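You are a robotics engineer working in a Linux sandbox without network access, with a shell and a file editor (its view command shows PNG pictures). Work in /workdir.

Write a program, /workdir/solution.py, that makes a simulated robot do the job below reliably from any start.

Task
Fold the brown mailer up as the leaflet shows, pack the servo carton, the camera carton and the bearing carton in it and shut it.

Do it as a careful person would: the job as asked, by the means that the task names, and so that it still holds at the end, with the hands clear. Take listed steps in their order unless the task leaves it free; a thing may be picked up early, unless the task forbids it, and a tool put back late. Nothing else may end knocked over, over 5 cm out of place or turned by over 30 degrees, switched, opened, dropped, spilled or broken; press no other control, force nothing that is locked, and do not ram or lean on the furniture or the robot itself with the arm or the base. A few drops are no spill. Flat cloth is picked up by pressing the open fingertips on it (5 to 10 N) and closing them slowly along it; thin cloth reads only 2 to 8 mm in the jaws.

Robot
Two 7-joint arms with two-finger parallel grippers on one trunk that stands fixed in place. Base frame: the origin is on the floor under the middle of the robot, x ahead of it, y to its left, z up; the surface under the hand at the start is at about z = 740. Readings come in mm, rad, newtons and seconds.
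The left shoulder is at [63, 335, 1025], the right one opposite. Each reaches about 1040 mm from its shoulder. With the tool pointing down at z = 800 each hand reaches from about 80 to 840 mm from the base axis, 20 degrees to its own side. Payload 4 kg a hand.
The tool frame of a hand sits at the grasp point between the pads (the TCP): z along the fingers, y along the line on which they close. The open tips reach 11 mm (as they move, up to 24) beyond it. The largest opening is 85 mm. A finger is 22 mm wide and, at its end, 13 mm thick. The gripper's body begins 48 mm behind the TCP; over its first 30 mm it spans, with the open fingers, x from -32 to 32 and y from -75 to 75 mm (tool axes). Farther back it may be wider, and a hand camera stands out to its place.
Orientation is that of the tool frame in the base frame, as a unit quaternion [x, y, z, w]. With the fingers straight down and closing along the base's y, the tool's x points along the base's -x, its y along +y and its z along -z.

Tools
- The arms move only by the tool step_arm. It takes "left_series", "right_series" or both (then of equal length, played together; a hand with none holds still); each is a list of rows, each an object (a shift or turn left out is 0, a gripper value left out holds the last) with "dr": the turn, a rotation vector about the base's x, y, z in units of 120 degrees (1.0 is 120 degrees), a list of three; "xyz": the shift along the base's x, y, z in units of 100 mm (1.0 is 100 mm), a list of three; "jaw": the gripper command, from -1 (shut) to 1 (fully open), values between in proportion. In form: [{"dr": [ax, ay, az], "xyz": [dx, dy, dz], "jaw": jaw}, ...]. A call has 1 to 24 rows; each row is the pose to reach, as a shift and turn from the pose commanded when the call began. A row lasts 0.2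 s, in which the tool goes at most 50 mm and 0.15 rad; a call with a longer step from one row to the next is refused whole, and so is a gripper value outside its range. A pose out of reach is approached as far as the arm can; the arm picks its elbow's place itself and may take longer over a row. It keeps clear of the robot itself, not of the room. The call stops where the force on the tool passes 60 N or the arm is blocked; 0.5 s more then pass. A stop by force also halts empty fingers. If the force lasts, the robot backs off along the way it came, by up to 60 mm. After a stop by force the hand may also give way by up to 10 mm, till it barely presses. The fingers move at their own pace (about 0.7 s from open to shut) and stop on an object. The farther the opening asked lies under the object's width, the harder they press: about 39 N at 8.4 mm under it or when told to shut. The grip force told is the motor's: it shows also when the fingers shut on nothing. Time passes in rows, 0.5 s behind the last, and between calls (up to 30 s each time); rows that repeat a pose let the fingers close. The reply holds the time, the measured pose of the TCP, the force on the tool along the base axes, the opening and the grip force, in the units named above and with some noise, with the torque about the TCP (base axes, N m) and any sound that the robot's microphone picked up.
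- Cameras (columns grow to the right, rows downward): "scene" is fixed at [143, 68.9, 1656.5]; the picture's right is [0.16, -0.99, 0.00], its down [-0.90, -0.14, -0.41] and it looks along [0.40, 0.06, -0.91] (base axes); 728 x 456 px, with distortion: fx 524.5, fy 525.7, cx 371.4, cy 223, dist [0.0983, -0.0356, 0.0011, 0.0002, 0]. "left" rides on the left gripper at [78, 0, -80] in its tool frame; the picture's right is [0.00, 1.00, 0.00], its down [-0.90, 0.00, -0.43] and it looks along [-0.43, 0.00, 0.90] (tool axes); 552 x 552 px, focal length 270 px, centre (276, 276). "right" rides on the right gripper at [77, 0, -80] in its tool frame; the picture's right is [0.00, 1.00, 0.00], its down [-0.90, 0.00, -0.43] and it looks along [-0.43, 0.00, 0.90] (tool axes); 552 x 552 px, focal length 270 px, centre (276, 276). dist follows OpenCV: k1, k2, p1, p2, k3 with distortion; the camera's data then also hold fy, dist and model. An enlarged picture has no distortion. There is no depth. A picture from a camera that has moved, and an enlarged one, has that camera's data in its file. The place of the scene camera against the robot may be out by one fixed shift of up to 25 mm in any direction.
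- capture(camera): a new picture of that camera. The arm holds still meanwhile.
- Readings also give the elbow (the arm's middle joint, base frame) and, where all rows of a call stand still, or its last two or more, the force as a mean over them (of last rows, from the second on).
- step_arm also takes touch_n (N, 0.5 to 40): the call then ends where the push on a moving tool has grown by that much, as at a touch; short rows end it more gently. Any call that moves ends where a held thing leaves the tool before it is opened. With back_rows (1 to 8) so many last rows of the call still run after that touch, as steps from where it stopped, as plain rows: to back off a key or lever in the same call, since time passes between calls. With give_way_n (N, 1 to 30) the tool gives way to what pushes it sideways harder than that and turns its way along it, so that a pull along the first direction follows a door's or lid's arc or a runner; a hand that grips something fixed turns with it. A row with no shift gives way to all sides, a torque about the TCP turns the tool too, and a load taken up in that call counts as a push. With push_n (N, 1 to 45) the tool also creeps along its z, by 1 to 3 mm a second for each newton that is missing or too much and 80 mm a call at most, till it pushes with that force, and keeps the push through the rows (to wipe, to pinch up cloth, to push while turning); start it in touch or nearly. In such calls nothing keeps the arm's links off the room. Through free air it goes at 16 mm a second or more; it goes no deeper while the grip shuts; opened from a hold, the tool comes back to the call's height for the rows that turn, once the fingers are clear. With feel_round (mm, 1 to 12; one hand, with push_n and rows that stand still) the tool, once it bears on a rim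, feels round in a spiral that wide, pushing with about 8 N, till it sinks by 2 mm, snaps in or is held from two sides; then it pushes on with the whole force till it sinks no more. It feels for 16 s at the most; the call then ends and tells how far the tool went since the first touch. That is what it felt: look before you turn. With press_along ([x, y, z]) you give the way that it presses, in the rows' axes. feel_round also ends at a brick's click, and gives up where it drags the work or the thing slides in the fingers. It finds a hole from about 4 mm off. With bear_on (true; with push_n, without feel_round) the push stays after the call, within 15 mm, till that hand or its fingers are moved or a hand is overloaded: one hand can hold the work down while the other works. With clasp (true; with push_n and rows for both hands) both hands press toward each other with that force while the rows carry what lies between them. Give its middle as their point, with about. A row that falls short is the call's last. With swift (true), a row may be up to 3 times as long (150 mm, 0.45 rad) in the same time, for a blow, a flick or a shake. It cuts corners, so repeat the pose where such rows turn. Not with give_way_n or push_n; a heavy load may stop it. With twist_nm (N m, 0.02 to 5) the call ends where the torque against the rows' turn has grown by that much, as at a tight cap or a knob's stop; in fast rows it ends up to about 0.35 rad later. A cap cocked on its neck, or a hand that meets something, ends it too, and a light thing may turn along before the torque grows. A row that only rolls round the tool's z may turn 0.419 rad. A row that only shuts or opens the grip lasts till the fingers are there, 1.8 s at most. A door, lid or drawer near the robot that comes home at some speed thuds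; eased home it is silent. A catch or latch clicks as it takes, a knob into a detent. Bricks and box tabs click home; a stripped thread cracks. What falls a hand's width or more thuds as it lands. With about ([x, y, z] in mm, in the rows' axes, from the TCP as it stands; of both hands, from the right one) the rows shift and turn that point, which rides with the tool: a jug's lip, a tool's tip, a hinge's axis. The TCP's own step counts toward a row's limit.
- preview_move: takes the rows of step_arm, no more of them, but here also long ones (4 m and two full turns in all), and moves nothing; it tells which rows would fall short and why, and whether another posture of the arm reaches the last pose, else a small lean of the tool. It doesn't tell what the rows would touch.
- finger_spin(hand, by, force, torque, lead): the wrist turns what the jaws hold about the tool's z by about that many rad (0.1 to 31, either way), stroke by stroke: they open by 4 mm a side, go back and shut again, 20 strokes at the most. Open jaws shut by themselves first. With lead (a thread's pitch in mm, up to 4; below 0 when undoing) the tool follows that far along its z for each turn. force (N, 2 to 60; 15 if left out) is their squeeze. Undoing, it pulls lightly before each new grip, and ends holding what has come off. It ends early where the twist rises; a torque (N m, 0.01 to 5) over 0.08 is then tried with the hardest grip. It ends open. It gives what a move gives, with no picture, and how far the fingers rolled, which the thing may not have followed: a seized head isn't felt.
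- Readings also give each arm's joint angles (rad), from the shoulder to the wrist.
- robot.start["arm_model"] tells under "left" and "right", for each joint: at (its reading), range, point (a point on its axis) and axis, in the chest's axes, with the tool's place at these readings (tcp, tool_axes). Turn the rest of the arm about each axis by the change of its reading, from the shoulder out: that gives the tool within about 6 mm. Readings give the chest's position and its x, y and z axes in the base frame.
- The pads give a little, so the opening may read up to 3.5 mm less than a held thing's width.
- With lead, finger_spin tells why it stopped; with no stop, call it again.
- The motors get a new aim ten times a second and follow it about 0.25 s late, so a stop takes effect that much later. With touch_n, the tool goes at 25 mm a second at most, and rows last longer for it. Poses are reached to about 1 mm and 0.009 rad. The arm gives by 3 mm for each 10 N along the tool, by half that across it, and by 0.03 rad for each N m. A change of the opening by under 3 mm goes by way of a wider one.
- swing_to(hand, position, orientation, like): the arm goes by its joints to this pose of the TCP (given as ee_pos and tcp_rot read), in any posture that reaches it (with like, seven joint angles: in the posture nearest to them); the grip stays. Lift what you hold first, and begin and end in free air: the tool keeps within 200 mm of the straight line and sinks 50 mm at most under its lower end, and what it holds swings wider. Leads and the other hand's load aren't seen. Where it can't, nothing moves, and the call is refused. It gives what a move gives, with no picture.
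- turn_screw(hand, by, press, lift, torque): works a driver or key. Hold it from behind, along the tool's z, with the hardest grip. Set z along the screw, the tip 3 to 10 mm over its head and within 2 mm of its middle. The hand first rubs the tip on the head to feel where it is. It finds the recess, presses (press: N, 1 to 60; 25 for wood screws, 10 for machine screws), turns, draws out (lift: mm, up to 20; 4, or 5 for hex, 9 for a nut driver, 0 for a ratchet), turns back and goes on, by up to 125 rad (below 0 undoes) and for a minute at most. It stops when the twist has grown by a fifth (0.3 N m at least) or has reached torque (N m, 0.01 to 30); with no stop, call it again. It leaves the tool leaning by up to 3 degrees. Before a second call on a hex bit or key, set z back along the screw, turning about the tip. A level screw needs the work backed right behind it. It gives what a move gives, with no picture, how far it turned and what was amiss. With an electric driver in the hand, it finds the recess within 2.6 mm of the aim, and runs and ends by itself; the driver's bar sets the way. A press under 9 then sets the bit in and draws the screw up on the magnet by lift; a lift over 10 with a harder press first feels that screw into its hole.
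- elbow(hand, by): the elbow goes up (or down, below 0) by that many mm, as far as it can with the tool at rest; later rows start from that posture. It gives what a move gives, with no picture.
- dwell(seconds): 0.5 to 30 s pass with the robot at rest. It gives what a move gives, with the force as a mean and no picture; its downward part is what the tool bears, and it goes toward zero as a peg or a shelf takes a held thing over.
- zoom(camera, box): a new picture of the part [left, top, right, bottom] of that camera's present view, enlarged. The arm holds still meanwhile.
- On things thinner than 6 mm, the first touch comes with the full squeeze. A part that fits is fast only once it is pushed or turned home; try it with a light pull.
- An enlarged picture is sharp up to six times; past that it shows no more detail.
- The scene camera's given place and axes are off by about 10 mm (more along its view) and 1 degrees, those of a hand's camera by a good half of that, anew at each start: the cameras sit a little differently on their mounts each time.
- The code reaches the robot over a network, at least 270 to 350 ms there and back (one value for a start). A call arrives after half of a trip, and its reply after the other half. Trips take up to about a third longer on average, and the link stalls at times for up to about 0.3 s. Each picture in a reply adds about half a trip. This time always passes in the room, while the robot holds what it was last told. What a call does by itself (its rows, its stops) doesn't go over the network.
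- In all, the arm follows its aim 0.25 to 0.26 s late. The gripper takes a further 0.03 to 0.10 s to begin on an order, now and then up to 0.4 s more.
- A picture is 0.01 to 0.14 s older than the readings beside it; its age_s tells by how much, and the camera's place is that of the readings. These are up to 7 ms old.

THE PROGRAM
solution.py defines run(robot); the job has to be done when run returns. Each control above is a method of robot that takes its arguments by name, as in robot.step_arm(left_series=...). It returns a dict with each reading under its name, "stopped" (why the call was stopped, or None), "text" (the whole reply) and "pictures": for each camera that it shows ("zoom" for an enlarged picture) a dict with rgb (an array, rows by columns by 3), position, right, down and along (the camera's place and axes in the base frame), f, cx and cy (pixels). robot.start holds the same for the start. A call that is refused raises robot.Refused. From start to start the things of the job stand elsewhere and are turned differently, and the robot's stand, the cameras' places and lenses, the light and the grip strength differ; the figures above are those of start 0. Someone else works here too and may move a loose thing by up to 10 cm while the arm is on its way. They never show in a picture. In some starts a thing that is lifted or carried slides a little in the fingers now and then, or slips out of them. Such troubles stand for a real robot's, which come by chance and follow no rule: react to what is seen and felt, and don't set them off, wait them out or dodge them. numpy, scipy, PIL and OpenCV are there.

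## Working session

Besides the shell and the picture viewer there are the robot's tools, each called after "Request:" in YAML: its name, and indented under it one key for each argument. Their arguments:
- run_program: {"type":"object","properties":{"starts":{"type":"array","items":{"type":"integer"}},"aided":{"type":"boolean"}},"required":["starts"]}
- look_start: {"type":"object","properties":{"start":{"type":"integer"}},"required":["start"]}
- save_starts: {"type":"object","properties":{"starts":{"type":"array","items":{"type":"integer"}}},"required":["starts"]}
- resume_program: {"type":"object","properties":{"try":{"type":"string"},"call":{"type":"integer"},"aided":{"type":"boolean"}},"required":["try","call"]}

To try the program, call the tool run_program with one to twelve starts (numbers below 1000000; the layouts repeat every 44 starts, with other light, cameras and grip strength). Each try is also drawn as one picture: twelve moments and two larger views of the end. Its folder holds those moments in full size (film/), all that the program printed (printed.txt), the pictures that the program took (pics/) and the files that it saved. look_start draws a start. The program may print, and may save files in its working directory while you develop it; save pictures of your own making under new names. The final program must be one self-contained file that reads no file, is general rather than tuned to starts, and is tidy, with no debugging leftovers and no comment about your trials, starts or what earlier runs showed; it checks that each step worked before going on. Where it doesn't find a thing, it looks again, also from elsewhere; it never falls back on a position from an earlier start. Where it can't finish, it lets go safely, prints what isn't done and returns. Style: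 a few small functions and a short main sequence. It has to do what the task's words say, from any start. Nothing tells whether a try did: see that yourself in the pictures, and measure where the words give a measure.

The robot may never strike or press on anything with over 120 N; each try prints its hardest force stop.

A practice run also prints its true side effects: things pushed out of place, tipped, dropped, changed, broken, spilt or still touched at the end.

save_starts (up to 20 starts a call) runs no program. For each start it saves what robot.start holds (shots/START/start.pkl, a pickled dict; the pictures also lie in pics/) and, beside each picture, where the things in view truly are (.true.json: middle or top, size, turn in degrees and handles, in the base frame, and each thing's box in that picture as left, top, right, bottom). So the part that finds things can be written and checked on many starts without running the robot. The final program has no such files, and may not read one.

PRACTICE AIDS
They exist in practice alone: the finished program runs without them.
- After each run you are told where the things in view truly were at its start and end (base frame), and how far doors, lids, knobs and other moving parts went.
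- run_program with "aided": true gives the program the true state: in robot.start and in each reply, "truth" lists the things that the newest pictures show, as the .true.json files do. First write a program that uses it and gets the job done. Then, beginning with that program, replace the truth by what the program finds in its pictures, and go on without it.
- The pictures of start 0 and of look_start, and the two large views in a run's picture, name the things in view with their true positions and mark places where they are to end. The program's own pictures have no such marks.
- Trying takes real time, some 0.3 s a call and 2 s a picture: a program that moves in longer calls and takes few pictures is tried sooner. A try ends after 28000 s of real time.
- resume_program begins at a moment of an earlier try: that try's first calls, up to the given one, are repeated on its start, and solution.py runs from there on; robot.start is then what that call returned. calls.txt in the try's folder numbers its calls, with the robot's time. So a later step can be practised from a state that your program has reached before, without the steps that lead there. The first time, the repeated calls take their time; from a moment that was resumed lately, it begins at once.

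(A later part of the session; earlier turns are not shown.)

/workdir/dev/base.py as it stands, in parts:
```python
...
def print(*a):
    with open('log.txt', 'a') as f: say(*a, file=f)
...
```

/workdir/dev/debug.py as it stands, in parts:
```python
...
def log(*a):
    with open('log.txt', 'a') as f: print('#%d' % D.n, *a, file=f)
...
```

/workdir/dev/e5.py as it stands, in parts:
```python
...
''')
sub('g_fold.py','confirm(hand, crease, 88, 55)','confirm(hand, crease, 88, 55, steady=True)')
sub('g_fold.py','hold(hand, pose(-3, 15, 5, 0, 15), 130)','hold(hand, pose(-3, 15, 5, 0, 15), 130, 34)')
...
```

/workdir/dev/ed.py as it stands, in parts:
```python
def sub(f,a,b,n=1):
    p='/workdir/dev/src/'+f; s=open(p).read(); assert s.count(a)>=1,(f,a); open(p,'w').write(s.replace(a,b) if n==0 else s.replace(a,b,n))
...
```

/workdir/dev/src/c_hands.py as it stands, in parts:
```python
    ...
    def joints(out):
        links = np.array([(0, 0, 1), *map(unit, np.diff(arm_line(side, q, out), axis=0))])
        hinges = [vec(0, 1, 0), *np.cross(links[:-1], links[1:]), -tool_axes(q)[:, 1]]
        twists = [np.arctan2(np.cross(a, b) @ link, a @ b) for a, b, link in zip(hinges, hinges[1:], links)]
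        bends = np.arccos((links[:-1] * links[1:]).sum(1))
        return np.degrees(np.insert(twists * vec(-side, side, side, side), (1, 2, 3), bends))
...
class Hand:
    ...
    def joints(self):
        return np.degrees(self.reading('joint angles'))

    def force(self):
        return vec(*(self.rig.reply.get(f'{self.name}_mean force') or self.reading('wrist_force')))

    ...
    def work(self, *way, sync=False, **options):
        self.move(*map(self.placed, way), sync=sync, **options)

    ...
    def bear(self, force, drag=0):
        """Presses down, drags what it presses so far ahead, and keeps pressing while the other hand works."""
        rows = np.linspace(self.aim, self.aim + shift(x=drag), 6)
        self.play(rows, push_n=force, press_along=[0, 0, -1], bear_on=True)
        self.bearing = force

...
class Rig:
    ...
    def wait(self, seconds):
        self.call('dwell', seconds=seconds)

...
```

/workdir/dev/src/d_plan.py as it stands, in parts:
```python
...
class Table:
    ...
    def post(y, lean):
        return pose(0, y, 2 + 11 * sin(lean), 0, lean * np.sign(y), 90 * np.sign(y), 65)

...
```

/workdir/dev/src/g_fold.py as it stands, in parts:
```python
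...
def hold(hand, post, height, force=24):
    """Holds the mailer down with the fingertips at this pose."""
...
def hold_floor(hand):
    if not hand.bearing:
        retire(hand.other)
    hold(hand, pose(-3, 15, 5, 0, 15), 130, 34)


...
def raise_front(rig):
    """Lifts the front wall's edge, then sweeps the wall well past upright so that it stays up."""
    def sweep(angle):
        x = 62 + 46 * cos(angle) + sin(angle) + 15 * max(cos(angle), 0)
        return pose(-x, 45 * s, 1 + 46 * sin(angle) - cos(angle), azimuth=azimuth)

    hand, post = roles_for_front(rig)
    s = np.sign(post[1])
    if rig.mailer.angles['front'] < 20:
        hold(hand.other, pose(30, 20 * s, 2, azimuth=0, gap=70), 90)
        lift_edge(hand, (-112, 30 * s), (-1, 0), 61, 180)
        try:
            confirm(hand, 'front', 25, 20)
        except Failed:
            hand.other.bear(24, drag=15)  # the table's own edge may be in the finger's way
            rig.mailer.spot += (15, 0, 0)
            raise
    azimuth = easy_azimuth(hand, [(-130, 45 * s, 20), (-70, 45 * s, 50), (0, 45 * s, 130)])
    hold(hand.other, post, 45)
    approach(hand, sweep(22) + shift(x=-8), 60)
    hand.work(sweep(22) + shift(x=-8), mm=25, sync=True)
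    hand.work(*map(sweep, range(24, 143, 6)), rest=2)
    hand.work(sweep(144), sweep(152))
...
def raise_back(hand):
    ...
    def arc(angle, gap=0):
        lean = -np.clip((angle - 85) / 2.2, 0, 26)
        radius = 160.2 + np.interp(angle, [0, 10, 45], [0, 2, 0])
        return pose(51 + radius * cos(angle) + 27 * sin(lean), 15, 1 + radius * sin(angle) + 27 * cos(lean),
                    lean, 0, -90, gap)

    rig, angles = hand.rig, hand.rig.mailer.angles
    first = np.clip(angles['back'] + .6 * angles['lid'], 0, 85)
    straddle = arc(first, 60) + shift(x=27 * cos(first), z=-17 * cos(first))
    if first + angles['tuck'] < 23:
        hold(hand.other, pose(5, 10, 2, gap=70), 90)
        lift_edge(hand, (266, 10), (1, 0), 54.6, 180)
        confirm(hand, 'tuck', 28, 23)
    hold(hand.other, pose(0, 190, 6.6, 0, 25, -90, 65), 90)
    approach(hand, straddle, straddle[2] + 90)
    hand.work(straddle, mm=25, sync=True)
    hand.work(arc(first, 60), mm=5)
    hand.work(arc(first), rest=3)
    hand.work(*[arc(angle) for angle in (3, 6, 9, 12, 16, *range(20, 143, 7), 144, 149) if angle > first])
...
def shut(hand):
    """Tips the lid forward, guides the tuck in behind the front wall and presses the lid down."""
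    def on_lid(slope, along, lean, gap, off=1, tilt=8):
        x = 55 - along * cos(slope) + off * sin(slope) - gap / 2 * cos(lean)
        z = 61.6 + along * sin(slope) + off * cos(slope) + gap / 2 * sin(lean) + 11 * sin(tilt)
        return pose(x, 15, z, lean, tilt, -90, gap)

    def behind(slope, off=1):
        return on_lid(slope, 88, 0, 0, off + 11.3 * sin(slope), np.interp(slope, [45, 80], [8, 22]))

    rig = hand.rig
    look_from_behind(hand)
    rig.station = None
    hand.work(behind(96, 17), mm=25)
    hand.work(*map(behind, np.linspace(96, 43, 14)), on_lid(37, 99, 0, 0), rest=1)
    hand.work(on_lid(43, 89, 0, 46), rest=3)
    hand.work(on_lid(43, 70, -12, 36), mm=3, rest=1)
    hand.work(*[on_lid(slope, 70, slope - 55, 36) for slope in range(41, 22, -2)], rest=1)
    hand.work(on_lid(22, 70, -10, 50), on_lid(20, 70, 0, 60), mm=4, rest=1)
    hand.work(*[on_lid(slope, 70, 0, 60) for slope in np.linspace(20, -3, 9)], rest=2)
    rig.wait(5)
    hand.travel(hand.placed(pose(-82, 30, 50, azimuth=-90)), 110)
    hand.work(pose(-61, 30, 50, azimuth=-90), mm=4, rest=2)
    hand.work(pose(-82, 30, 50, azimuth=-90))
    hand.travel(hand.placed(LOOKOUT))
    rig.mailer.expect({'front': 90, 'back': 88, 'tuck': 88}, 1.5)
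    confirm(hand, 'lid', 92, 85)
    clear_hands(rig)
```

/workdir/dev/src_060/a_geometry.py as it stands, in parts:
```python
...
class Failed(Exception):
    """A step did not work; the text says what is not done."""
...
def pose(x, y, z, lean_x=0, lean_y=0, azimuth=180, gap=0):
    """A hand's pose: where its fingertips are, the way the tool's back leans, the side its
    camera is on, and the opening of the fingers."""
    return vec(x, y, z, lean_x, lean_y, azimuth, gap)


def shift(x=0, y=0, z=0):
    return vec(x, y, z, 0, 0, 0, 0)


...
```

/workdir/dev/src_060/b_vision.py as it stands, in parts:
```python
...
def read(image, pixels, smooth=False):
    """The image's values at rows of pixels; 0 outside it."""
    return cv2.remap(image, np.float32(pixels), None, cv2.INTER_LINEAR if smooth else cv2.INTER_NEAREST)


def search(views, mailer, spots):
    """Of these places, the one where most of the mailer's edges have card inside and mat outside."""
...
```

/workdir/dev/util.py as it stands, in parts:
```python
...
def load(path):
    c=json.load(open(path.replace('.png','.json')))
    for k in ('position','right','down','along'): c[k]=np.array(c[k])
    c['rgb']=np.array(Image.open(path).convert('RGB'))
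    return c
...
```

```bash
cd /workdir; dev/J 066_start13 296 326; grep -E 'confirm|STEP' runs/066_start13/log.txt | cut -c1-170 | head -40; grep -n capture runs/066_start13/calls.txt | awk -F: '$1>300 && $1<325'
```

```text
#296 | dwell | [33 82 12] F[-4 4 30] | [0 -14 1] F[1 -1 33] 
#297 | [33 84 12] F[3 0 10] | [0 -14 1] F[0 -1 33] 
#298 | [33 84 12] F[-2 4 38] | [0 -14 1] F[2 0 32] 
#299 | [33 83 10] F[-5 7 33] | [0 -14 1] F[1 -1 32] 
#300 | dwell | [33 82 10] F[-4 7 33] | [0 -14 1] F[1 -1 33] 
#301 | [-8 73 88] F[1 -1 0] | [0 -14 1] F[0 -2 34] 
#302 | [-8 74 140] F[0 0 0] | [0 -14 1] F[0 -2 33] 
#303 | [-20 219 141] F[0 1 0] | [0 -14 1] F[0 -2 33] 
#304 | swing | [-20 220 140] F[0 0 0] | [0 -14 1] F[0 -2 34] 
#307 | [-24 219 140] F[1 0 0] | [-6 -17 17] F[1 1 0] 
#308 | [-25 219 140] F[0 0 0] | [-4 -14 140] F[0 -1 0] 
#309 | [-25 219 140] F[0 0 0] | [-22 -222 142] F[0 0 0] 
#310 | [-3 16 129] F[1 1 0] | [-22 -222 142] F[0 0 0] 
#312 | [-2 14 22] F[-1 2 18] | [-23 -219 142] F[0 0 0] 
#313 | [-2 14 20] F[-2 5 37] | [-23 -219 142] F[0 -1 0] 
#314 | [-2 13 20] F[-4 5 34] | [-23 -219 142] F[0 0 0] 
#315 | [-2 13 20] F[-5 5 36] | [-22 -220 149] F[1 -1 0] 
#316 | [-2 13 19] F[-5 5 35] | [-8 -223 151] F[0 1 0] 
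#317 | swing | [-2 13 19] F[-4 5 35] | [-8 -222 150] F[0 0 0] 
#321 | [-39 18 19] F[-3 3 33] | [-43 -217 150] F[0 0 0] 
#322 | [-39 18 19] F[-2 3 32] | [-41 -249 188] F[0 -1 0] 
#323 | [-39 18 19] F[-2 3 31] | [-42 -250 239] F[1 0 1] 
#324 | [-39 17 19] F[-3 3 34] | [-192 -208 280] F[0 0 -1] 
#325 | swing | [-39 17 19] F[-4 4 35] | [-190 -209 280] F[0 0 -1] 
#326 | [-41 19 44] F[0 0 1] | [-189 -209 280] F[-1 0 0] 
#0 STEP 0 survey t=0 19:33:08
#29 STEP 1 make_room t=77 19:34:00
#31 STEP 2 raise_front t=84 19:34:04
#49  confirm front 24 | Fr 24/24
#68  confirm front 88 | Fr 88/88 LFE -8/-8 RFE -8/-8
#73 STEP 3 make_room t=198 19:35:39
#75 STEP 4 move_on t=200 19:35:41
#88 STEP 5 raise_back left t=225 19:36:02
#105  confirm tuck 29 | Fr 88/90 Tu 27/29 LFE -8/-8 RFE -8/-8
#129  confirm back 76 | Fr 88/88 Ba 75/76 Li 16/15 Tu -5/-3 RFE -8/-8
#134 STEP 6 move_on t=344 19:37:55
#147 STEP 7 fold_ear left back t=364 19:38:13
#166  confirm left back ear 88 | Fr 88/88 Ba 66/67 Li 15/8 LFE -8/-8 LBE 87/88 RFE -8/-8
#166 STEP 8 fold_ear left front t=406 19:38:47
#177  confirm left front ear 88 | Fr 77/77 Ba 66/68 Li 15/7 LFE 86/88 LBE 87/88 RFE -8/-8
#177 STEP 9 fold_ear right back t=432 19:39:12
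#197  confirm right back ear 88 | Fr 77/77 Ba 67/67 Li 15/11 LFE 86/88 LBE 87/88 RFE -8/-8 RBE 86/88
#197 STEP 10 fold_ear right front t=476 19:39:48
#208  confirm right front ear 88 | Fr 82/77 Ba 67/76 Li 15/7 LFE 86/88 LBE 87/88 RFE 85/88 RBE 86/88
#208 STEP 11 square_walls right t=502 19:40:14
#220  confirm back 75 | Fr 88/81 Ba 75/75 Li 14/12 LFE 86/88 LBE 87/88 RFE 85/88 RBE 86/88 RW 5/5
#220 STEP 12 raise_side right t=524 19:40:34
#231  confirm right inner 27 | Fr 88/86 Ba 75/72 Li 14/7 LFE 86/88 LBE 87/88 RFE 85/88 RBE 86/88 RI 26/27
#243  confirm right outer 43 | Fr 87/81 Ba 75/75 Li 14/12 LFE 86/88 LBE 87/88 RFE 85/88 RBE 86/88 RW 5/4 RO 43/43 RI 26/28
#243 STEP 13 raise_side left t=568 19:41:20
#263  confirm left inner 22 | Fr 87/86 Ba 75/72 Li 14/7 LFE 86/88 LBE 87/88 LO 7/-0 LI 20/22 RFE 85/88 RBE 86/88 RO 42/42
#276  confirm left outer 42 | Fr 87/82 Ba 75/75 Li 14/9 LFE 86/88 LBE 87/88 LO 43/42 LI 26/21 RFE 85/88 RBE 86/88 RO 42/42
#276 STEP 14 lock_side left t=633 19:42:21
#306  confirm left outer 90 | Fr 86/81 Ba 83/84 Li 12/7 LFE 89/90 LBE 89/90 LO 90/90 LR 84/85 LI 96/95 RFE 85/88 RBE 86/88 RO 42/42
#306 STEP 15 lock_side right t=701 19:43:24
305:305 701.6 s capture
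306:306 702.2 s capture
311:311 711.0 s capture
318:318 722.8 s capture
319:319 723.4 s capture
320:320 724.0 s capture
```

```bash
cd /workdir; cat > dev/o10.py <<'E'
import pickle,glob,re,sys,numpy as np
for d in sorted(sum([glob.glob('/workdir/runs/%s*'%a) for a in sys.argv[1:]],[])):
    try: L=open(d+'/log.txt').read().split('\n'); f=open(d+'/trace.pk','rb')
    except: continue
    T={}
    while True:
        try: r=pickle.load(f); T[r[0]]=r
        except EOFError: break
    J={int(l.split()[0][1:]):l for l in open(d+'/joints.txt')}
    for n,r in T.items():
        if r[1]=='dwell' and r[2]['seconds']==20:
            c=[l for l in L if 'confirm back' in l and int(l.split()[0][1:])>n]
            pre=[l for l in L if 'fit' in l and int(l.split()[0][1:])<n][-1]; post=[l for l in L if 'fit' in l and int(l.split()[0][1:])>n][:2]
            g=lambda k:re.sub(r' +',' ',re.search(r'\| (\[.*?\] F\[.*?\])',J[k]).group(1)) if k in J else ''
            h=re.sub(r' +',' ',re.findall(r'\| (\[.*?\] F\[.*?\])',J[n])[1])
            sp=lambda l:np.array(re.search(r'\[(.*?)\]',l).group(1).split(),float)
            er=re.search(r'err \[(.*?)\]',pre)
            print(d[-11:],g(n-3),g(n-2),g(n-1),g(n),'H',h,'|',c and re.findall(r'(?:Ba|Li|Tu) -?\d+',c[0]),'slid',post and (sp(post[-1])-sp(pre)).round(1),'err',er and er.group(1).split()[0])
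E
python3 dev/o10.py 060 065 066
```

```text
060_start22 [ 97 15 181] F[-1 0 0] [ 97 15 181] F[0 0 0] [-98 14 108] F[1 0 0] [-97 14 108] F[0 0 0] H [ 1 -186 5] F[-2 -1 24] | ['Ba 10'] slid [-4.2 -0.2  0.9] err 1.3
060_start22 [211 15 56] F[1 0 1] [209 15 55] F[0 0 1] [-100 15 108] F[-1 -2 3] [-99 15 108] F[-1 -2 2] H [ 1 -190 6] F[-2 -1 23] | ['Ba 79', 'Li 14', 'Tu -6'] slid [ 1.5  1.3 -0.2] err 1.
060_start24 [210 15 30] F[0 0 2] [-92 16 120] F[ 0 -1 2] [-99 15 108] F[ 0 -3 4] [-99 15 108] F[ 0 -3 2] H [ 0 -190 5] F[-3 -2 24] | ['Ba 83', 'Li 4'] slid [ 0.2  2.  -0.3] err 0.2
060_start29 [209 13 33] F[-1 0 5] [-92 14 123] F[-1 -6 2] [-99 13 110] F[-2 -4 3] [-99 14 109] F[-1 -5 2] H [ 1 -189 5] F[-1 0 24] | ['Ba 80', 'Li 13', 'Tu -4'] slid [ 2.5  1.  -0.5] err 1.6
060_start42 [211 16 32] F[1 1 3] [-92 14 121] F[ 0 -2 3] [-99 15 109] F[ 2 -3 2] [-99 15 109] F[ 1 -3 2] H [ 1 -190 5] F[-3 -3 24] | ['Ba 83', 'Li 3'] slid [0.5 0.7 0. ] err 0.2
060_start43 [210 13 30] F[-1 -1 4] [-91 15 120] F[-3 1 3] [-98 15 108] F[-3 2 2] [-98 15 108] F[-3 1 3] H [ 0 -187 4] F[-2 -3 24] | ['Ba 80', 'Li 10'] slid [ 2.3  2.  -0.5] err 1.5
065_start10 [211 16 33] F[1 1 4] [-92 15 121] F[ 0 -2 3] [-98 15 110] F[ 2 -3 3] [-98 15 109] F[ 1 -3 2] H [ 2 -189 5] F[-2 -2 24] | ['Ba 83', 'Li 5'] slid [ 1.3  1.1 -0.2] err -1.6
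065_start14 [210 14 32] F[0 0 3] [-91 13 121] F[-1 -3 2] [-98 14 109] F[-1 -2 2] [-98 14 109] F[-1 -2 3] H [ 1 -192 3] F[-2 -2 23] | ['Ba 82', 'Li 6'] slid [ 2.1  1.3 -0.6] err -0.2
065_start25 [211 15 31] F[1 0 3] [-91 13 122] F[ 1 -3 2] [-99 13 109] F[ 0 -3 3] [-98 13 108] F[ 1 -2 2] H [ 2 -190 4] F[-2 -3 23] | ['Ba 83', 'Li 4'] slid [0.  0.4 0. ] err -0.2
065_start37 [210 14 32] F[-1 0 4] [-91 14 121] F[ 0 -3 2] [-99 14 109] F[-1 -3 2] [-99 14 109] F[-1 -1 2] H [ 0 -189 6] F[-2 -2 23] | ['Ba 79', 'Li 12', 'Tu -4'] slid [ 0.2  1.5 -0.2] err 1.8
065_start38 [211 15 31] F[2 1 2] [-90 15 120] F[ 1 -3 2] [-98 15 108] F[ 4 -4 0] [-99 15 108] F[ 1 -3 1] H [ 0 -188 6] F[-2 -2 24] | ['Ba 84'] slid [0.2 0.8 0. ] err -0.4
065_start43 [210 13 31] F[2 0 3] [-91 14 121] F[-2 -4 2] [-98 15 110] F[ 0 -4 2] [-98 15 109] F[-1 -2 3] H [ 1 -188 4] F[-3 -2 24] | ['Ba 81', 'Li 8'] slid [ 1.7  1.9 -0.3] err 1.4
/065_start5 [211 14 29] F[0 1 3] [-90 13 122] F[ 3 -2 1] [-97 13 109] F[ 1 -3 2] [-97 13 109] F[ 2 -2 2] H [ 1 -189 5] F[-2 -3 24] | ['Ba 83'] slid [-0.6  0.5  0. ] err -0.6
/065_start6 [212 15 33] F[1 0 3] [-91 13 121] F[-1 0 3] [-98 13 109] F[1 1 2] [-99 13 109] F[0 1 1] H [ 2 -190 4] F[-2 -3 24] | ['Ba 82', 'Li 9'] slid [ 0.8  0.9 -0.3] err -0.1
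/065_start8 [210 14 32] F[ 1 -1 2] [-92 14 122] F[ 1 -3 3] [-99 14 110] F[ 1 -3 2] [-99 14 110] F[ 1 -3 2] H [ 1 -189 5] F[-3 -2 24] | ['Ba 82', 'Li 5'] slid [ 1.1  2.5 -0.5] err 1.4
/066_start0 [209 14 30] F[-1 -2 3] [-90 15 120] F[-5 0 5] [-97 15 109] F[-4 1 4] [-97 15 109] F[-3 1 3] H [ 1 -188 6] F[-3 -2 24] | ['Ba 82', 'Li 6'] slid [ 2.7  2.5 -0.5] err 1.4
066_start10 [212 15 30] F[1 1 3] [-90 14 120] F[ 0 -4 3] [-97 14 109] F[ 2 -3 1] [-97 15 108] F[ 2 -3 2] H [ 3 -188 5] F[-2 -3 25] | ['Ba 83', 'Li 3'] slid [ 1.3  0.8 -0.1] err -1.3
066_start13 [208 14 34] F[-1 -2 5] [-90 13 122] F[0 0 2] [-98 13 110] F[-2 -1 2] [-98 13 110] F[-3 -1 3] H [ 2 -189 5] F[-1 -2 23] | ['Ba 75', 'Li 16', 'Tu -5'] slid [0.  1.1 0.1] err 1.3
066_start14 [211 14 29] F[ 0 -1 3] [-90 15 121] F[-2 -3 3] [-97 15 110] F[ 0 -3 2] [-97 16 109] F[ 0 -3 2] H [ 1 -189 4] F[-2 -1 24] | ['Ba 83'] slid [ 2.2  1.5 -0.5] err 0.9
066_start15 [211 14 34] F[0 0 4] [-91 14 121] F[ 0 -3 1] [-98 13 109] F[-1 -3 1] [-98 14 108] F[-1 -3 2] H [ 1 -189 4] F[-2 -2 23] | ['Ba 78', 'Li 15', 'Tu -6'] slid [ 0.9  1.2 -0.3] err -0.8
066_start25 [210 14 32] F[0 0 4] [-91 13 123] F[ 1 -5 4] [-98 13 110] F[ 2 -6 4] [-97 14 110] F[ 2 -5 3] H [ 3 -190 5] F[-3 -1 24] | ['Ba 82', 'Li 6', 'Tu -3'] slid [ 1.1  2.3 -0.6] err 0.2
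066_start27 [212 15 31] F[1 1 3] [-91 14 120] F[ 2 -3 1] [-98 14 108] F[ 5 -5 2] [-98 14 107] F[ 3 -4 1] H [ 1 -191 5] F[-3 -3 24] | ['Ba 84', 'Li 3'] slid [ 1.1  0.3 -0.2] err -1.2
066_start29 [209 13 30] F[-2 -1 3] [-90 15 120] F[-2 -3 4] [-97 15 108] F[-1 -2 3] [-97 15 108] F[-2 -1 3] H [ 1 -188 5] F[-2 -1 23] | ['Ba 82', 'Li 4'] slid [ 3.6  1.5 -0.8] err 1.5
066_start31 [212 16 32] F[1 0 3] [-90 14 121] F[ 2 -3 2] [-97 14 110] F[ 2 -3 1] [-97 14 109] F[ 2 -4 1] H [ 1 -190 5] F[-2 -1 23] | ['Ba 83', 'Li 5'] slid [ 0.8 -0.4 -0.3] err -1.8
066_start36 [212 15 32] F[0 1 4] [-90 15 121] F[ 0 -1 3] [-97 15 109] F[ 2 -3 0] [-98 15 109] F[ 1 -3 2] H [ -1 -186 4] F[-2 -1 23] | ['Ba 83', 'Li 3'] slid [ 1.4  1.2 -0.3] err -0.4
066_start38 [211 14 30] F[ 0 -1 4] [-90 13 120] F[ 0 -3 1] [-97 13 109] F[ 2 -3 1] [-97 13 109] F[ 1 -3 1] H [ 1 -188 5] F[-2 -1 24] | ['Ba 83'] slid [-0.4  1.5  0. ] err -0.
066_start66 [211 14 32] F[ 0 -1 3] [-91 13 121] F[-1 -5 2] [-98 14 109] F[ 0 -4 1] [-98 14 108] F[ 0 -4 2] H [ 2 -189 4] F[-1 -1 23] | ['Ba 81', 'Li 10', 'Tu -3'] slid [ 1.5  0.8 -0.3] err 0.
```

```bash
cd /workdir; grep -E 'STOP' runs/066*/log.txt | sed -E 's/the force on.*from//' | cut -c6-150; grep -E 'FAILED' runs/066_start{10,29}/log.txt | cut -c6-100; dev/J 066_start10 80 135 | awk 'NR<14 || (NR>26 && NR<42)'
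```

```text
066_start10/log.txt:#94 STOP stopped in row 5 (left hand):   [30 18  2] F[0 1 4] [-135  -31   29] F[0 1 0]
066_start10/log.txt:#124 STOP stopped in row 6 (left hand):   [37 19  1] F[-1  0  4] [-135  -30   29] F[0 0 0]
066_start10/log.txt:#204 STOP stopped in row 3 (right hand):  [278  14  -1] F[0 1 0] [ 5 -7  2] F[ 0 -1  2]
066_start25/log.txt:#78 STOP stopped in row 3 (left hand):   [32 21  2] F[-1  1  4] [-121  -28    0] F[0 0 0]
066_start25/log.txt:#151 STOP stopped in row 2 (right hand):  [277  11   0] F[0 0 2] [ 6 -8  2] F[-1 -1  5]
066_start29/log.txt:#120 STOP stopped in row 5 (right hand):  [271  13   5] F[-1  1  0] [ 5 -9  2] F[ 0 -1  3]
066_start38/log.txt:#134 STOP stopped in row 3 (right hand):  [275  12   0] F[ 0 -1  2] [ 4 -7  1] F[-1  0  0]
066_start10/log.txt:#94 FAILED the front crease stands at 0 degrees [15 19  2] F[0 1 4] [-150  
066_start10/log.txt:#124 FAILED the front crease stands at 0 degrees [22 20  1] F[-1  0  4] [-1
066_start29/log.txt:#125 FAILED the tuck crease stands at 1 degrees [298   5  27] F[0 0 0] [12 
#80 | [29 18 9] F[-1 0 0] | [50 -272 278] F[0 0 1] 
#81 | [30 19 1] F[0 0 3] | [50 -272 278] F[1 -1 0] 
#82 | [29 19 0] F[-2 1 21] | [50 -272 278] F[0 0 0] 
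#83 | [29 19 0] F[-3 1 25] | [-133 -30 95] F[0 -1 0] 
#85 | [29 19 0] F[-2 2 25] | [-129 -29 5] F[0 1 0] 
#86 | [29 19 0] F[-3 2 25] | [-130 -30 -3] F[0 0 0] 
#87 | [29 19 0] F[-3 2 25] | [-129 -31 -5] F[0 0 0] 
#88 | [29 19 0] F[-3 2 24] | [-129 -31 -6] F[0 0 0] 
#89 | [29 19 0] F[-2 2 24] | [-128 -31 -6] F[-13 -4 3] 
#90 | [29 19 0] F[-2 2 25] | [-89 -30 48] F[1 0 -1] 
#91 | [29 19 0] F[-3 2 25] | [-135 -31 28] F[0 0 0] 
#94 | [30 18 2] F[0 1 4] | [-135 -31 29] F[0 1 0] 
#95 | [15 19 2] F[1 1 4] | [-150 -31 29] F[0 0 0] 
#110 | [29 21 10] F[0 0 -1] | [50 -270 280] F[-1 -1 0] 
#111 | [30 21 2] F[0 -1 1] | [50 -270 280] F[0 0 0] 
#112 | [30 20 1] F[-2 1 20] | [50 -270 280] F[0 0 0] 
#113 | [30 20 1] F[-3 1 25] | [-131 -31 91] F[0 -1 0] 
#115 | [29 20 1] F[-3 2 24] | [-130 -29 6] F[0 -1 0] 
#116 | [29 20 1] F[-3 2 24] | [-129 -30 -2] F[0 0 0] 
#117 | [29 20 1] F[-3 1 24] | [-129 -30 -3] F[-1 0 1] 
#118 | [29 20 1] F[-3 1 24] | [-129 -31 -6] F[-1 0 0] 
#119 | [29 20 1] F[-2 1 23] | [-129 -31 -6] F[-17 -5 2] 
#120 | [29 20 1] F[-3 2 24] | [-89 -30 48] F[-1 0 0] 
#121 | [29 20 1] F[-2 2 24] | [-135 -30 29] F[0 1 -1] 
#124 | [37 19 1] F[-1 0 4] | [-135 -30 29] F[0 0 0] 
#125 | [22 20 1] F[0 0 4] | [-150 -29 29] F[0 0 0] 
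#126 | [22 20 0] F[-1 1 20] | [-150 -29 29] F[0 0 0] 
#127 | [22 20 0] F[-2 1 24] | [-151 -29 78] F[1 0 0] 
```

```bash
cd /workdir/dev; python3 - <<'E'
from ed import *
sub('g_fold.py',"hand.other.bear(24, drag=15)","hand.other.bear(8, drag=15)")
sub('c_hands.py',"rows = np.linspace(self.aim, self.aim + shift(x=drag), 6)","rows = [self.aim] * 6 + [self.aim + shift(x=x + 1) for x in range(drag)]")
sub('g_fold.py',"hold(hand.other, pose(30, 20 * s, 2, azimuth=0, gap=70), 90)","hold(hand.other, pose(30, 20 * s, 2, azimuth=0, gap=70), 90, 34)")
sub('g_fold.py',"hold(hand.other, pose(5, 10, 2, gap=70), 90)","hold(hand.other, pose(5, 10, 2, gap=70), 90, 34)")
sub('g_fold.py',"np.interp(angle, [0, 10, 45], [0, 2, 0])","np.interp(angle, [0, 10, 45, 95, 135], [0, 2, 0, 0, 5])")
sub('g_fold.py',"hold(hand, pose(-3, 15, 5, 0, 15), 130, 34)","hold(hand, pose(-8, 15, 5, -4, 15), 130, 34)")
sub('g_fold.py',"""    hand.work(on_lid(22, 70, -10, 50), on_lid(20, 70, 0, 60), mm=4, rest=1)
    hand.work(*[on_lid(slope, 70, 0, 60) for slope in np.linspace(20, -3, 9)], rest=2)
    rig.wait(5)
""","""    hand.work(on_lid(18, 70, -18, 36), on_lid(13, 70, -5, 40), on_lid(10, 70, 0, 60), mm=3, rest=1)
    hand.work(on_lid(-3, 70, 0, 60), mm=3, rest=2)
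    rig.wait(5)
    if hand.force()[2] > 5:
        raise Failed('the lid does not go down')
""")
E
cd ..; dev/mk 0:6 fail=4
```

```text
1572 lines 19:58
```

Request:
run_program:
  starts: [10,25,54,69,13,15,29,37,43,38,22,36]
  aided: true

```text
start 10: the program ran to its end; ended at 485 s after 215 calls; force stops 0; side effects: none; picture: runs/067_start10/film.png
truly, at the start (base frame, mm): brown mailer middle [310.0, 168.0, 741.0], turned -88.0 degrees; servo carton middle [544.0, 12.0, 750.0], turned 102.0 degrees; brown mailer inside top [314.0, 169.0, 742.0], turned -88.0 degrees; camera carton middle [411.0, -66.0, 748.0], turned -138.0 degrees; bearing carton middle [492.0, -67.0, 748.0], turned 83.0 degrees; brown mailer left lid wing middle [468.0, 275.0, 741.0], turned to 0.0 degrees (shut 90.0, open 0.0); brown mailer right inner wall middle [317.0, -14.0, 741.0], turned to -0.0 degrees (shut 90.0, open 0.0); brown mailer left back ear middle [385.0, 278.0, 741.0], turned to 0.0 degrees (shut 90.0, open 0.0); brown mailer lid middle [471.0, 175.0, 741.0], turned to -0.0 degrees (shut 90.0, open 0.0); blue plug middle [478.0, -285.0, 745.0], turned -90.0 degrees; brown mailer right back ear middle [394.0, 65.0, 741.0], turned to 0.0 degrees (shut 90.0, open 0.0); brown mailer right wall top middle [316.0, 18.0, 741.0], turned to -0.0 degrees (shut 90.0, open 0.0); brown mailer right lid wing middle [476.0, 76.0, 741.0], turned to 0.0 degrees (shut 90.0, open 0.0); brown mailer tuck flap middle [548.0, 178.0, 741.0], turned to -0.0 degrees (shut 90.0, open 0.0); brown mailer back wall middle [391.0, 172.0, 741.0], turned to -0.0 degrees (shut 90.0, open 0.0); brown mailer right outer wall middle [315.0, 51.0, 741.0], turned to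 -0.0 degrees (shut 90.0, open 0.0)
truly, at the end (base frame, mm): brown mailer middle [392.0, 192.0, 741.0], turned -59.0 degrees; servo carton middle [589.0, -96.0, 750.0], turned 100.0 degrees; brown mailer inside top [396.0, 194.0, 742.0], turned -59.0 degrees; camera carton middle [386.0, -95.0, 748.0], turned -159.0 degrees; bearing carton middle [497.0, -116.0, 748.0], turned 101.0 degrees; brown mailer left lid wing middle [391.0, 307.0, 852.0], turned to 0.1 degrees (shut 90.0, open 0.0); brown mailer tuck flap middle [441.0, 221.0, 928.0], turned to -3.4 degrees (shut 90.0, open 0.0); pin cap middle [360.0, 518.0, 752.0], turned 90.0 degrees; pin cap middle [295.0, 518.0, 752.0], turned 90.0 degrees; gear arm middle [360.0, 595.0, 757.0], turned -90.0 degrees; gear cover middle [488.0, 528.0, 756.0], turned -90.0 degrees; brown mailer left back ear middle [386.0, 312.0, 770.0], turned to -1.1 degrees (shut 90.0, open 0.0); parts board middle [410.0, 570.0, 747.0], turned -90.0 degrees; claw link middle [295.0, 595.0, 757.0], turned -90.0 degrees; brown mailer lid middle [442.0, 221.0, 851.0], turned to 9.8 degrees (shut 90.0, open 0.0); brown mailer right front ear middle [399.0, 72.0, 770.0], turned to -8.4 degrees (shut 90.0, open 0.0)
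truly, parts that move: brown mailer left lid wing turns from 90 (shut) to 0 (open) degrees: 0 at the start, 0 to 0.1 on the way, 0.1 at the end; brown mailer right inner wall turns from 90 (shut) to 0 (open) degrees: -0 at the start, -0 to 1.3 on the way, 0.3 at the end; brown mailer left back ear turns from 90 (shut) to 0 (open) degrees: 0 at the start, -1.1 to 0.1 on the way, -1.1 at the end; brown mailer lid turns from 90 (shut) to 0 (open) degrees: -0 at the start, -0.2 to 19.2 on the way, 9.8 at the end; brown mailer right back ear turns from 90 (shut) to 0 (open) degrees: 0 at the start, -4.4 to 0.4 on the way, -1.1 at the end; brown mailer right wall top turns from 90 (shut) to 0 (open) degrees: -0 at the start, -0.3 to 0.7 on the way, -0.3 at the end; brown mailer right lid wing turns from 90 (shut) to 0 (open) degrees: 0 at the start, 0 to 0.3 on the way, 0.3 at the end; brown mailer tuck flap turns from 90 (shut) to 0 (open) degrees: -0 at the start, -39.2 to 89.9 on the way, -3.4 at the end
raise_front: the front crease stands at 0 degrees
The mailer is folded, packed and shut.

start 25: the program ran to its end; ended at 422 s after 181 calls; force stops 0; side effects: none; picture: runs/067_start25/film.png
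truly, at the start (base frame, mm): brown mailer middle [302.0, 108.0, 741.0], turned -85.0 degrees; servo carton middle [496.0, -80.0, 750.0], turned -127.0 degrees; brown mailer inside top [306.0, 108.0, 742.0], turned -85.0 degrees; camera carton middle [649.0, -53.0, 748.0], turned -156.0 degrees; bearing carton middle [369.0, -140.0, 748.0], turned 177.0 degrees; blue plug middle [479.0, -335.0, 745.0], turned -90.0 degrees; blue plug middle [479.0, -395.0, 745.0], turned -90.0 degrees; blue lead middle [371.0, -365.0, 742.0]; brown mailer left lid wing middle [454.0, 222.0, 741.0], turned to 0.0 degrees (shut 90.0, open 0.0); brown mailer tuck flap middle [540.0, 131.0, 741.0], turned to -0.0 degrees (shut 90.0, open 0.0); brown mailer lid middle [463.0, 123.0, 741.0], turned to -0.0 degrees (shut 90.0, open 0.0); leaflet middle [744.0, 237.0, 873.0], turned -88.0 degrees; brown mailer left back ear middle [372.0, 222.0, 741.0], turned to 0.0 degrees (shut 90.0, open 0.0); brown mailer right inner wall middle [320.0, -74.0, 741.0], turned to -0.0 degrees (shut 90.0, open 0.0); red plug middle [479.0, -474.0, 746.0], turned -90.0 degrees; brown mailer back wall middle [384.0, 116.0, 741.0], turned to -0.0 degrees (shut 90.0, open 0.0)
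truly, at the end (base frame, mm): brown mailer middle [387.0, 140.0, 741.0], turned -49.0 degrees; servo carton middle [521.0, -151.0, 750.0], turned -173.0 degrees; brown mailer inside top [390.0, 142.0, 742.0], turned -49.0 degrees; camera carton middle [666.0, -50.0, 748.0], turned -170.0 degrees; bearing carton middle [369.0, -155.0, 748.0], turned -164.0 degrees; pin cap middle [360.0, 468.0, 752.0], turned 90.0 degrees; brown mailer left lid wing middle [368.0, 254.0, 852.0], turned to 0.2 degrees (shut 90.0, open 0.0); gear arm middle [360.0, 545.0, 757.0], turned -90.0 degrees; pin cap middle [295.0, 468.0, 752.0], turned 90.0 degrees; brown mailer right front ear middle [415.0, 23.0, 770.0], turned to -9.8 degrees (shut 90.0, open 0.0); claw link middle [295.0, 545.0, 757.0], turned -90.0 degrees; parts board middle [410.0, 520.0, 747.0], turned -90.0 degrees; brown mailer right lid wing middle [498.0, 104.0, 852.0], turned to 0.2 degrees (shut 90.0, open 0.0); gear cover middle [488.0, 478.0, 756.0], turned -90.0 degrees; brown mailer tuck flap middle [435.0, 181.0, 928.0], turned to 0.5 degrees (shut 90.0, open 0.0); right claw finger middle [482.0, 562.0, 764.0], turned -90.0 degrees
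truly, parts that move: brown mailer left lid wing turns from 90 (shut) to 0 (open) degrees: 0 at the start, 0 to 0.2 on the way, 0.2 at the end; brown mailer tuck flap turns from 90 (shut) to 0 (open) degrees: -0 at the start, -36.1 to 89.4 on the way, 0.5 at the end; brown mailer lid turns from 90 (shut) to 0 (open) degrees: -0 at the start, -0.2 to 13.7 on the way, 4.4 at the end; brown mailer left back ear turns from 90 (shut) to 0 (open) degrees: 0 at the start, -1.4 to 0.1 on the way, -1.4 at the end; brown mailer right inner wall turns from 90 (shut) to 0 (open) degrees: -0 at the start, -0 to 2.3 on the way, 0.3 at the end; brown mailer back wall turns from 90 (shut) to 0 (open) degrees: -0 at the start, -0.1 to 85.6 on the way, 83.2 at the end; brown mailer left inner wall turns from 90 (shut) to 0 (open) degrees: -0 at the start, -0.1 to -0 on the way, -0.1 at the end; brown mailer right wall top turns from 90 (shut) to 0 (open) degrees: -0 at the start, -0.4 to 1.3 on the way, -0.3 at the end
The mailer is folded, packed and shut.

start 54: the program ran to its end; ended at 563 s after 242 calls; force stops 1, the hardest at 60 N; side effects: none; picture: runs/067_start54/film.png
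truly, at the start (base frame, mm): brown mailer middle [310.0, 169.0, 741.0], turned -88.0 degrees; servo carton middle [544.0, 13.0, 750.0], turned 102.0 degrees; brown mailer inside top [314.0, 169.0, 742.0], turned -88.0 degrees; camera carton middle [411.0, -66.0, 748.0], turned -138.0 degrees; bearing carton middle [492.0, -67.0, 748.0], turned 83.0 degrees; brown mailer left lid wing middle [467.0, 275.0, 741.0], turned to 0.0 degrees (shut 90.0, open 0.0); brown mailer left back ear middle [385.0, 278.0, 741.0], turned to 0.0 degrees (shut 90.0, open 0.0); brown mailer lid middle [471.0, 175.0, 741.0], turned to -0.0 degrees (shut 90.0, open 0.0); brown mailer back wall middle [391.0, 172.0, 741.0], turned to -0.0 degrees (shut 90.0, open 0.0); brown mailer left outer wall middle [305.0, 286.0, 741.0], turned to -0.0 degrees (shut 90.0, open 0.0); brown mailer left wall top middle [303.0, 319.0, 741.0], turned to -0.0 degrees (shut 90.0, open 0.0); brown mailer tuck flap middle [548.0, 178.0, 741.0], turned to -0.0 degrees (shut 90.0, open 0.0); brown mailer left inner wall middle [302.0, 351.0, 741.0], turned to -0.0 degrees (shut 90.0, open 0.0); blue plug middle [479.0, -285.0, 745.0], turned -90.0 degrees; gear cover middle [488.0, 528.0, 756.0], turned -90.0 degrees; brown mailer right inner wall middle [317.0, -14.0, 741.0], turned to -0.0 degrees (shut 90.0, open 0.0)
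truly, at the end (base frame, mm): brown mailer middle [393.0, 190.0, 741.0], turned -60.0 degrees; servo carton middle [580.0, -96.0, 750.0], turned 100.0 degrees; brown mailer inside top [396.0, 192.0, 743.0], turned -60.0 degrees; camera carton middle [384.0, -95.0, 748.0], turned -159.0 degrees; bearing carton middle [489.0, -115.0, 748.0], turned 103.0 degrees; brown mailer left lid wing middle [398.0, 308.0, 851.0], turned to 0.1 degrees (shut 90.0, open 0.0); brown mailer tuck flap middle [454.0, 226.0, 927.0], turned to 2.4 degrees (shut 90.0, open 0.0); pin cap middle [360.0, 518.0, 752.0], turned 90.0 degrees; pin cap middle [295.0, 518.0, 752.0], turned 90.0 degrees; gear cover middle [488.0, 528.0, 756.0], turned -90.0 degrees; gear arm middle [360.0, 595.0, 757.0], turned -90.0 degrees; brown mailer left back ear middle [387.0, 310.0, 770.0], turned to -0.9 degrees (shut 90.0, open 0.0); parts board middle [410.0, 570.0, 747.0], turned -90.0 degrees; claw link middle [295.0, 595.0, 757.0], turned -90.0 degrees; brown mailer lid middle [448.0, 222.0, 851.0], turned to 1.3 degrees (shut 90.0, open 0.0); brown mailer right front ear middle [399.0, 70.0, 770.0], turned to -9.0 degrees (shut 90.0, open 0.0)
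truly, parts that move: brown mailer left lid wing turns from 90 (shut) to 0 (open) degrees: 0 at the start, 0 to 0.1 on the way, 0.1 at the end; brown mailer left back ear turns from 90 (shut) to 0 (open) degrees: 0 at the start, -1 to 0.1 on the way, -0.9 at the end; brown mailer lid turns from 90 (shut) to 0 (open) degrees: -0 at the start, -0.2 to 13.3 on the way, 1.3 at the end; brown mailer back wall turns from 90 (shut) to 0 (open) degrees: -0 at the start, -0.1 to 87.7 on the way, 82.8 at the end; brown mailer left outer wall turns from 90 (shut) to 0 (open) degrees: -0 at the start, -0 to 1 on the way, 0.1 at the end; brown mailer left wall top turns from 90 (shut) to 0 (open) degrees: -0 at the start, -0.6 to -0 on the way, -0.5 at the end; brown mailer tuck flap turns from 90 (shut) to 0 (open) degrees: -0 at the start, -36.6 to 89.1 on the way, 2.4 at the end; brown mailer left inner wall turns from 90 (shut) to 0 (open) degrees: -0 at the start, -0.1 to 0.6 on the way, 0.5 at the end
raise_front: the front crease stands at 1 degrees
raise_front: the front crease stands at 1 degrees
The mailer is folded, packed and shut.

start 69: the program ran to its end; ended at 485 s after 212 calls; force stops 1, the hardest at 60 N; side effects: none; picture: runs/067_start69/film.png
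truly, at the start (base frame, mm): brown mailer middle [302.0, 108.0, 741.0], turned -85.0 degrees; servo carton middle [496.0, -80.0, 750.0], turned -127.0 degrees; brown mailer inside top [306.0, 108.0, 742.0], turned -85.0 degrees; camera carton middle [649.0, -53.0, 748.0], turned -156.0 degrees; bearing carton middle [369.0, -140.0, 748.0], turned 177.0 degrees; brown mailer left lid wing middle [454.0, 222.0, 741.0], turned to 0.0 degrees (shut 90.0, open 0.0); brown mailer tuck flap middle [540.0, 131.0, 741.0], turned to -0.0 degrees (shut 90.0, open 0.0); brown mailer lid middle [463.0, 123.0, 741.0], turned to -0.0 degrees (shut 90.0, open 0.0); brown mailer left back ear middle [372.0, 222.0, 741.0], turned to 0.0 degrees (shut 90.0, open 0.0); leaflet middle [744.0, 237.0, 873.0], turned -88.0 degrees; brown mailer back wall middle [384.0, 116.0, 741.0], turned to -0.0 degrees (shut 90.0, open 0.0); brown mailer right inner wall middle [320.0, -74.0, 741.0], turned to -0.0 degrees (shut 90.0, open 0.0); brown mailer right lid wing middle [473.0, 24.0, 741.0], turned to 0.0 degrees (shut 90.0, open 0.0); brown mailer right wall top middle [317.0, -42.0, 741.0], turned to -0.0 degrees (shut 90.0, open 0.0); brown mailer left outer wall middle [291.0, 225.0, 741.0], turned to -0.0 degrees (shut 90.0, open 0.0); brown mailer right back ear middle [392.0, 9.0, 741.0], turned to 0.0 degrees (shut 90.0, open 0.0)
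truly, at the end (base frame, mm): brown mailer middle [389.0, 139.0, 741.0], turned -49.0 degrees; servo carton middle [520.0, -150.0, 750.0], turned -173.0 degrees; brown mailer inside top [392.0, 142.0, 743.0], turned -49.0 degrees; camera carton middle [665.0, -49.0, 748.0], turned -170.0 degrees; bearing carton middle [371.0, -155.0, 748.0], turned -165.0 degrees; pin cap middle [360.0, 468.0, 752.0], turned 90.0 degrees; brown mailer left lid wing middle [371.0, 256.0, 852.0], turned to 0.1 degrees (shut 90.0, open 0.0); gear arm middle [360.0, 545.0, 757.0], turned -90.0 degrees; pin cap middle [295.0, 468.0, 752.0], turned 90.0 degrees; brown mailer right front ear middle [416.0, 23.0, 770.0], turned to -9.2 degrees (shut 90.0, open 0.0); claw link middle [295.0, 545.0, 757.0], turned -90.0 degrees; parts board middle [410.0, 520.0, 747.0], turned -90.0 degrees; gear cover middle [488.0, 478.0, 756.0], turned -90.0 degrees; brown mailer right lid wing middle [501.0, 105.0, 852.0], turned to 0.2 degrees (shut 90.0, open 0.0); right claw finger middle [482.0, 562.0, 764.0], turned -90.0 degrees; brown mailer tuck flap middle [441.0, 185.0, 927.0], turned to 1.6 degrees (shut 90.0, open 0.0)
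truly, parts that move: brown mailer left lid wing turns from 90 (shut) to 0 (open) degrees: 0 at the start, 0 to 0.1 on the way, 0.1 at the end; brown mailer tuck flap turns from 90 (shut) to 0 (open) degrees: -0 at the start, -35.9 to 89.8 on the way, 1.6 at the end; brown mailer lid turns from 90 (shut) to 0 (open) degrees: -0 at the start, -0.2 to 12.7 on the way, 1.4 at the end; brown mailer left back ear turns from 90 (shut) to 0 (open) degrees: 0 at the start, -1.2 to 0.4 on the way, -1.2 at the end; brown mailer back wall turns from 90 (shut) to 0 (open) degrees: -0 at the start, -0.1 to 88.3 on the way, 83.4 at the end; brown mailer right inner wall turns from 90 (shut) to 0 (open) degrees: -0 at the start, -0 to 2.2 on the way, 0.3 at the end; brown mailer right lid wing turns from 90 (shut) to 0 (open) degrees: 0 at the start, 0 to 0.3 on the way, 0.2 at the end; brown mailer right wall top turns from 90 (shut) to 0 (open) degrees: -0 at the start, -0.4 to 1.3 on the way, -0 at the end
raise_front: the front crease stands at 1 degrees
The mailer is folded, packed and shut.

start 13: the program ran to its end; ended at 344 s after 133 calls; force stops 0; side effects: none; picture: runs/067_start13/film.png
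truly, at the start (base frame, mm): brown mailer middle [377.0, 102.0, 741.0], turned -96.0 degrees; servo carton middle [315.0, -152.0, 750.0], turned -42.0 degrees; brown mailer inside top [381.0, 102.0, 742.0], turned -96.0 degrees; camera carton middle [420.0, -191.0, 748.0], turned 140.0 degrees; bearing carton middle [536.0, -194.0, 748.0], turned 143.0 degrees; brown mailer left lid wing middle [548.0, 185.0, 741.0], turned to 0.0 degrees (shut 90.0, open 0.0); brown mailer left back ear middle [467.0, 200.0, 741.0], turned to 0.0 degrees (shut 90.0, open 0.0); brown mailer lid middle [538.0, 86.0, 741.0], turned to -0.0 degrees (shut 90.0, open 0.0); brown mailer back wall middle [458.0, 94.0, 741.0], turned to -0.0 degrees (shut 90.0, open 0.0); brown mailer tuck flap middle [614.0, 78.0, 741.0], turned to -0.0 degrees (shut 90.0, open 0.0); brown mailer left outer wall middle [389.0, 219.0, 741.0], turned to -0.0 degrees (shut 90.0, open 0.0); brown mailer left wall top middle [392.0, 252.0, 741.0], turned to -0.0 degrees (shut 90.0, open 0.0); brown mailer right lid wing middle [528.0, -13.0, 741.0], turned to 0.0 degrees (shut 90.0, open 0.0); leaflet middle [793.0, 161.0, 873.0], turned -85.0 degrees; brown mailer left inner wall middle [395.0, 284.0, 741.0], turned to -0.0 degrees (shut 90.0, open 0.0); brown mailer right back ear middle [446.0, -12.0, 741.0], turned to 0.0 degrees (shut 90.0, open 0.0)
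truly, at the end (base frame, mm): brown mailer middle [405.0, 139.0, 741.0], turned -59.0 degrees; servo carton middle [315.0, -152.0, 750.0], turned -42.0 degrees; brown mailer inside top [408.0, 141.0, 742.0], turned -59.0 degrees; camera carton middle [420.0, -191.0, 748.0], turned 140.0 degrees; bearing carton middle [536.0, -194.0, 748.0], turned 143.0 degrees; claw link middle [345.0, 495.0, 757.0], turned -90.0 degrees; gear arm middle [410.0, 495.0, 757.0], turned -90.0 degrees; brown mailer left lid wing middle [409.0, 257.0, 851.0], turned to 0.3 degrees (shut 90.0, open 0.0); pin cap middle [345.0, 418.0, 752.0], turned 90.0 degrees; pin cap middle [410.0, 418.0, 752.0], turned 90.0 degrees; brown mailer right front ear middle [411.0, 19.0, 770.0], turned to -8.2 degrees (shut 90.0, open 0.0); brown mailer right lid wing middle [510.0, 86.0, 851.0], turned to 0.1 degrees (shut 90.0, open 0.0); parts board middle [460.0, 470.0, 747.0], turned -90.0 degrees; brown mailer tuck flap middle [466.0, 175.0, 927.0], turned to 1.7 degrees (shut 90.0, open 0.0); right claw finger middle [532.0, 512.0, 764.0], turned -90.0 degrees; gear cover middle [538.0, 428.0, 756.0], turned -90.0 degrees
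truly, parts that move: brown mailer left lid wing turns from 90 (shut) to 0 (open) degrees: 0 at the start, 0 to 0.3 on the way, 0.3 at the end; brown mailer left back ear turns from 90 (shut) to 0 (open) degrees: 0 at the start, -1 to 0.3 on the way, -1 at the end; brown mailer lid turns from 90 (shut) to 0 (open) degrees: -0 at the start, -0.2 to 14.1 on the way, 1.4 at the end; brown mailer back wall turns from 90 (shut) to 0 (open) degrees: -0 at the start, -0.1 to 88.4 on the way, 82.7 at the end; brown mailer tuck flap turns from 90 (shut) to 0 (open) degrees: -0 at the start, -37.5 to 89 on the way, 1.7 at the end; brown mailer left outer wall turns from 90 (shut) to 0 (open) degrees: -0 at the start, -0 to 0.5 on the way, 0 at the end; brown mailer left wall top turns from 90 (shut) to 0 (open) degrees: -0 at the start, -0.1 to -0 on the way, 0 at the end; brown mailer right lid wing turns from 90 (shut) to 0 (open) degrees: 0 at the start, 0 to 0.1 on the way, 0.1 at the end
The mailer is folded, packed and shut.

start 15: the program ran to its end; ended at 418 s after 169 calls; force stops 1, the hardest at 60 N; side effects: none; picture: runs/067_start15/film.png
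truly, at the start (base frame, mm): brown mailer middle [545.0, 145.0, 741.0], turned -24.0 degrees; servo carton middle [550.0, -118.0, 750.0], turned -84.0 degrees; brown mailer inside top [546.0, 149.0, 742.0], turned -24.0 degrees; camera carton middle [618.0, -88.0, 748.0], turned -5.0 degrees; bearing carton middle [673.0, -157.0, 748.0], turned -165.0 degrees; brown mailer left back ear middle [480.0, 262.0, 741.0], turned to 0.0 degrees (shut 90.0, open 0.0); brown mailer left outer wall middle [437.0, 194.0, 741.0], turned to -0.0 degrees (shut 90.0, open 0.0); brown mailer back wall middle [578.0, 220.0, 741.0], turned to -0.0 degrees (shut 90.0, open 0.0); brown mailer left wall top middle [407.0, 207.0, 741.0], turned to -0.0 degrees (shut 90.0, open 0.0); brown mailer left lid wing middle [521.0, 334.0, 741.0], turned to 0.0 degrees (shut 90.0, open 0.0); brown mailer left inner wall middle [378.0, 221.0, 741.0], turned to -0.0 degrees (shut 90.0, open 0.0); brown mailer left front ear middle [414.0, 117.0, 741.0], turned to -0.0 degrees (shut 90.0, open 0.0); brown mailer lid middle [611.0, 293.0, 741.0], turned to -0.0 degrees (shut 90.0, open 0.0); blue plug middle [578.0, -335.0, 745.0], turned -90.0 degrees; brown mailer front wall middle [511.0, 71.0, 741.0], turned to 0.0 degrees (shut 90.0, open 0.0); blue lead middle [471.0, -365.0, 742.0]
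truly, at the end (base frame, mm): brown mailer middle [438.0, 148.0, 741.0], turned -84.0 degrees; servo carton middle [549.0, -136.0, 750.0], turned -75.0 degrees; brown mailer inside top [442.0, 148.0, 743.0], turned -84.0 degrees; camera carton middle [686.0, -61.0, 748.0], turned 9.0 degrees; bearing carton middle [673.0, -157.0, 748.0], turned -165.0 degrees; brown mailer right lid wing middle [508.0, 56.0, 851.0], turned to 0.4 degrees (shut 90.0, open 0.0); pin cap middle [395.0, 468.0, 752.0], turned 90.0 degrees; claw link middle [395.0, 545.0, 757.0], turned -90.0 degrees; pin cap middle [460.0, 468.0, 752.0], turned 90.0 degrees; gear arm middle [460.0, 545.0, 757.0], turned -90.0 degrees; brown mailer right front ear middle [396.0, 36.0, 770.0], turned to -0.7 degrees (shut 90.0, open 0.0); brown mailer left lid wing middle [487.0, 254.0, 851.0], turned to 0.3 degrees (shut 90.0, open 0.0); brown mailer tuck flap middle [498.0, 155.0, 928.0], turned to -3.1 degrees (shut 90.0, open 0.0); brown mailer right inner wall middle [458.0, -34.0, 741.0], turned to 0.3 degrees (shut 90.0, open 0.0); brown mailer right wall top middle [454.0, -2.0, 741.0], turned to -0.2 degrees (shut 90.0, open 0.0); parts board middle [510.0, 520.0, 747.0], turned -90.0 degrees
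truly, parts that move: brown mailer left back ear turns from 90 (shut) to 0 (open) degrees: 0 at the start, -1.1 to 0.5 on the way, -1.1 at the end; brown mailer left outer wall turns from 90 (shut) to 0 (open) degrees: -0 at the start, -0 to 0.4 on the way, 0.4 at the end; brown mailer back wall turns from 90 (shut) to 0 (open) degrees: -0 at the start, -0.1 to 80.8 on the way, 80.7 at the end; brown mailer left wall top turns from 90 (shut) to 0 (open) degrees: -0 at the start, -0.6 to -0 on the way, -0.5 at the end; brown mailer left lid wing turns from 90 (shut) to 0 (open) degrees: 0 at the start, 0 to 0.4 on the way, 0.3 at the end; brown mailer left inner wall turns from 90 (shut) to 0 (open) degrees: -0 at the start, -0 to 0.7 on the way, 0.5 at the end; brown mailer left front ear turns from 90 (shut) to 0 (open) degrees: -0 at the start, -14 to -0 on the way, -0.7 at the end; brown mailer lid turns from 90 (shut) to 0 (open) degrees: -0 at the start, -0.2 to 22.3 on the way, 10.3 at the end
make_room: the servo carton is not in the fingers
The mailer is folded, packed and shut.

start 29: the program ran to its end; ended at 392 s after 150 calls; force stops 0; side effects: none; picture: runs/067_start29/film.png
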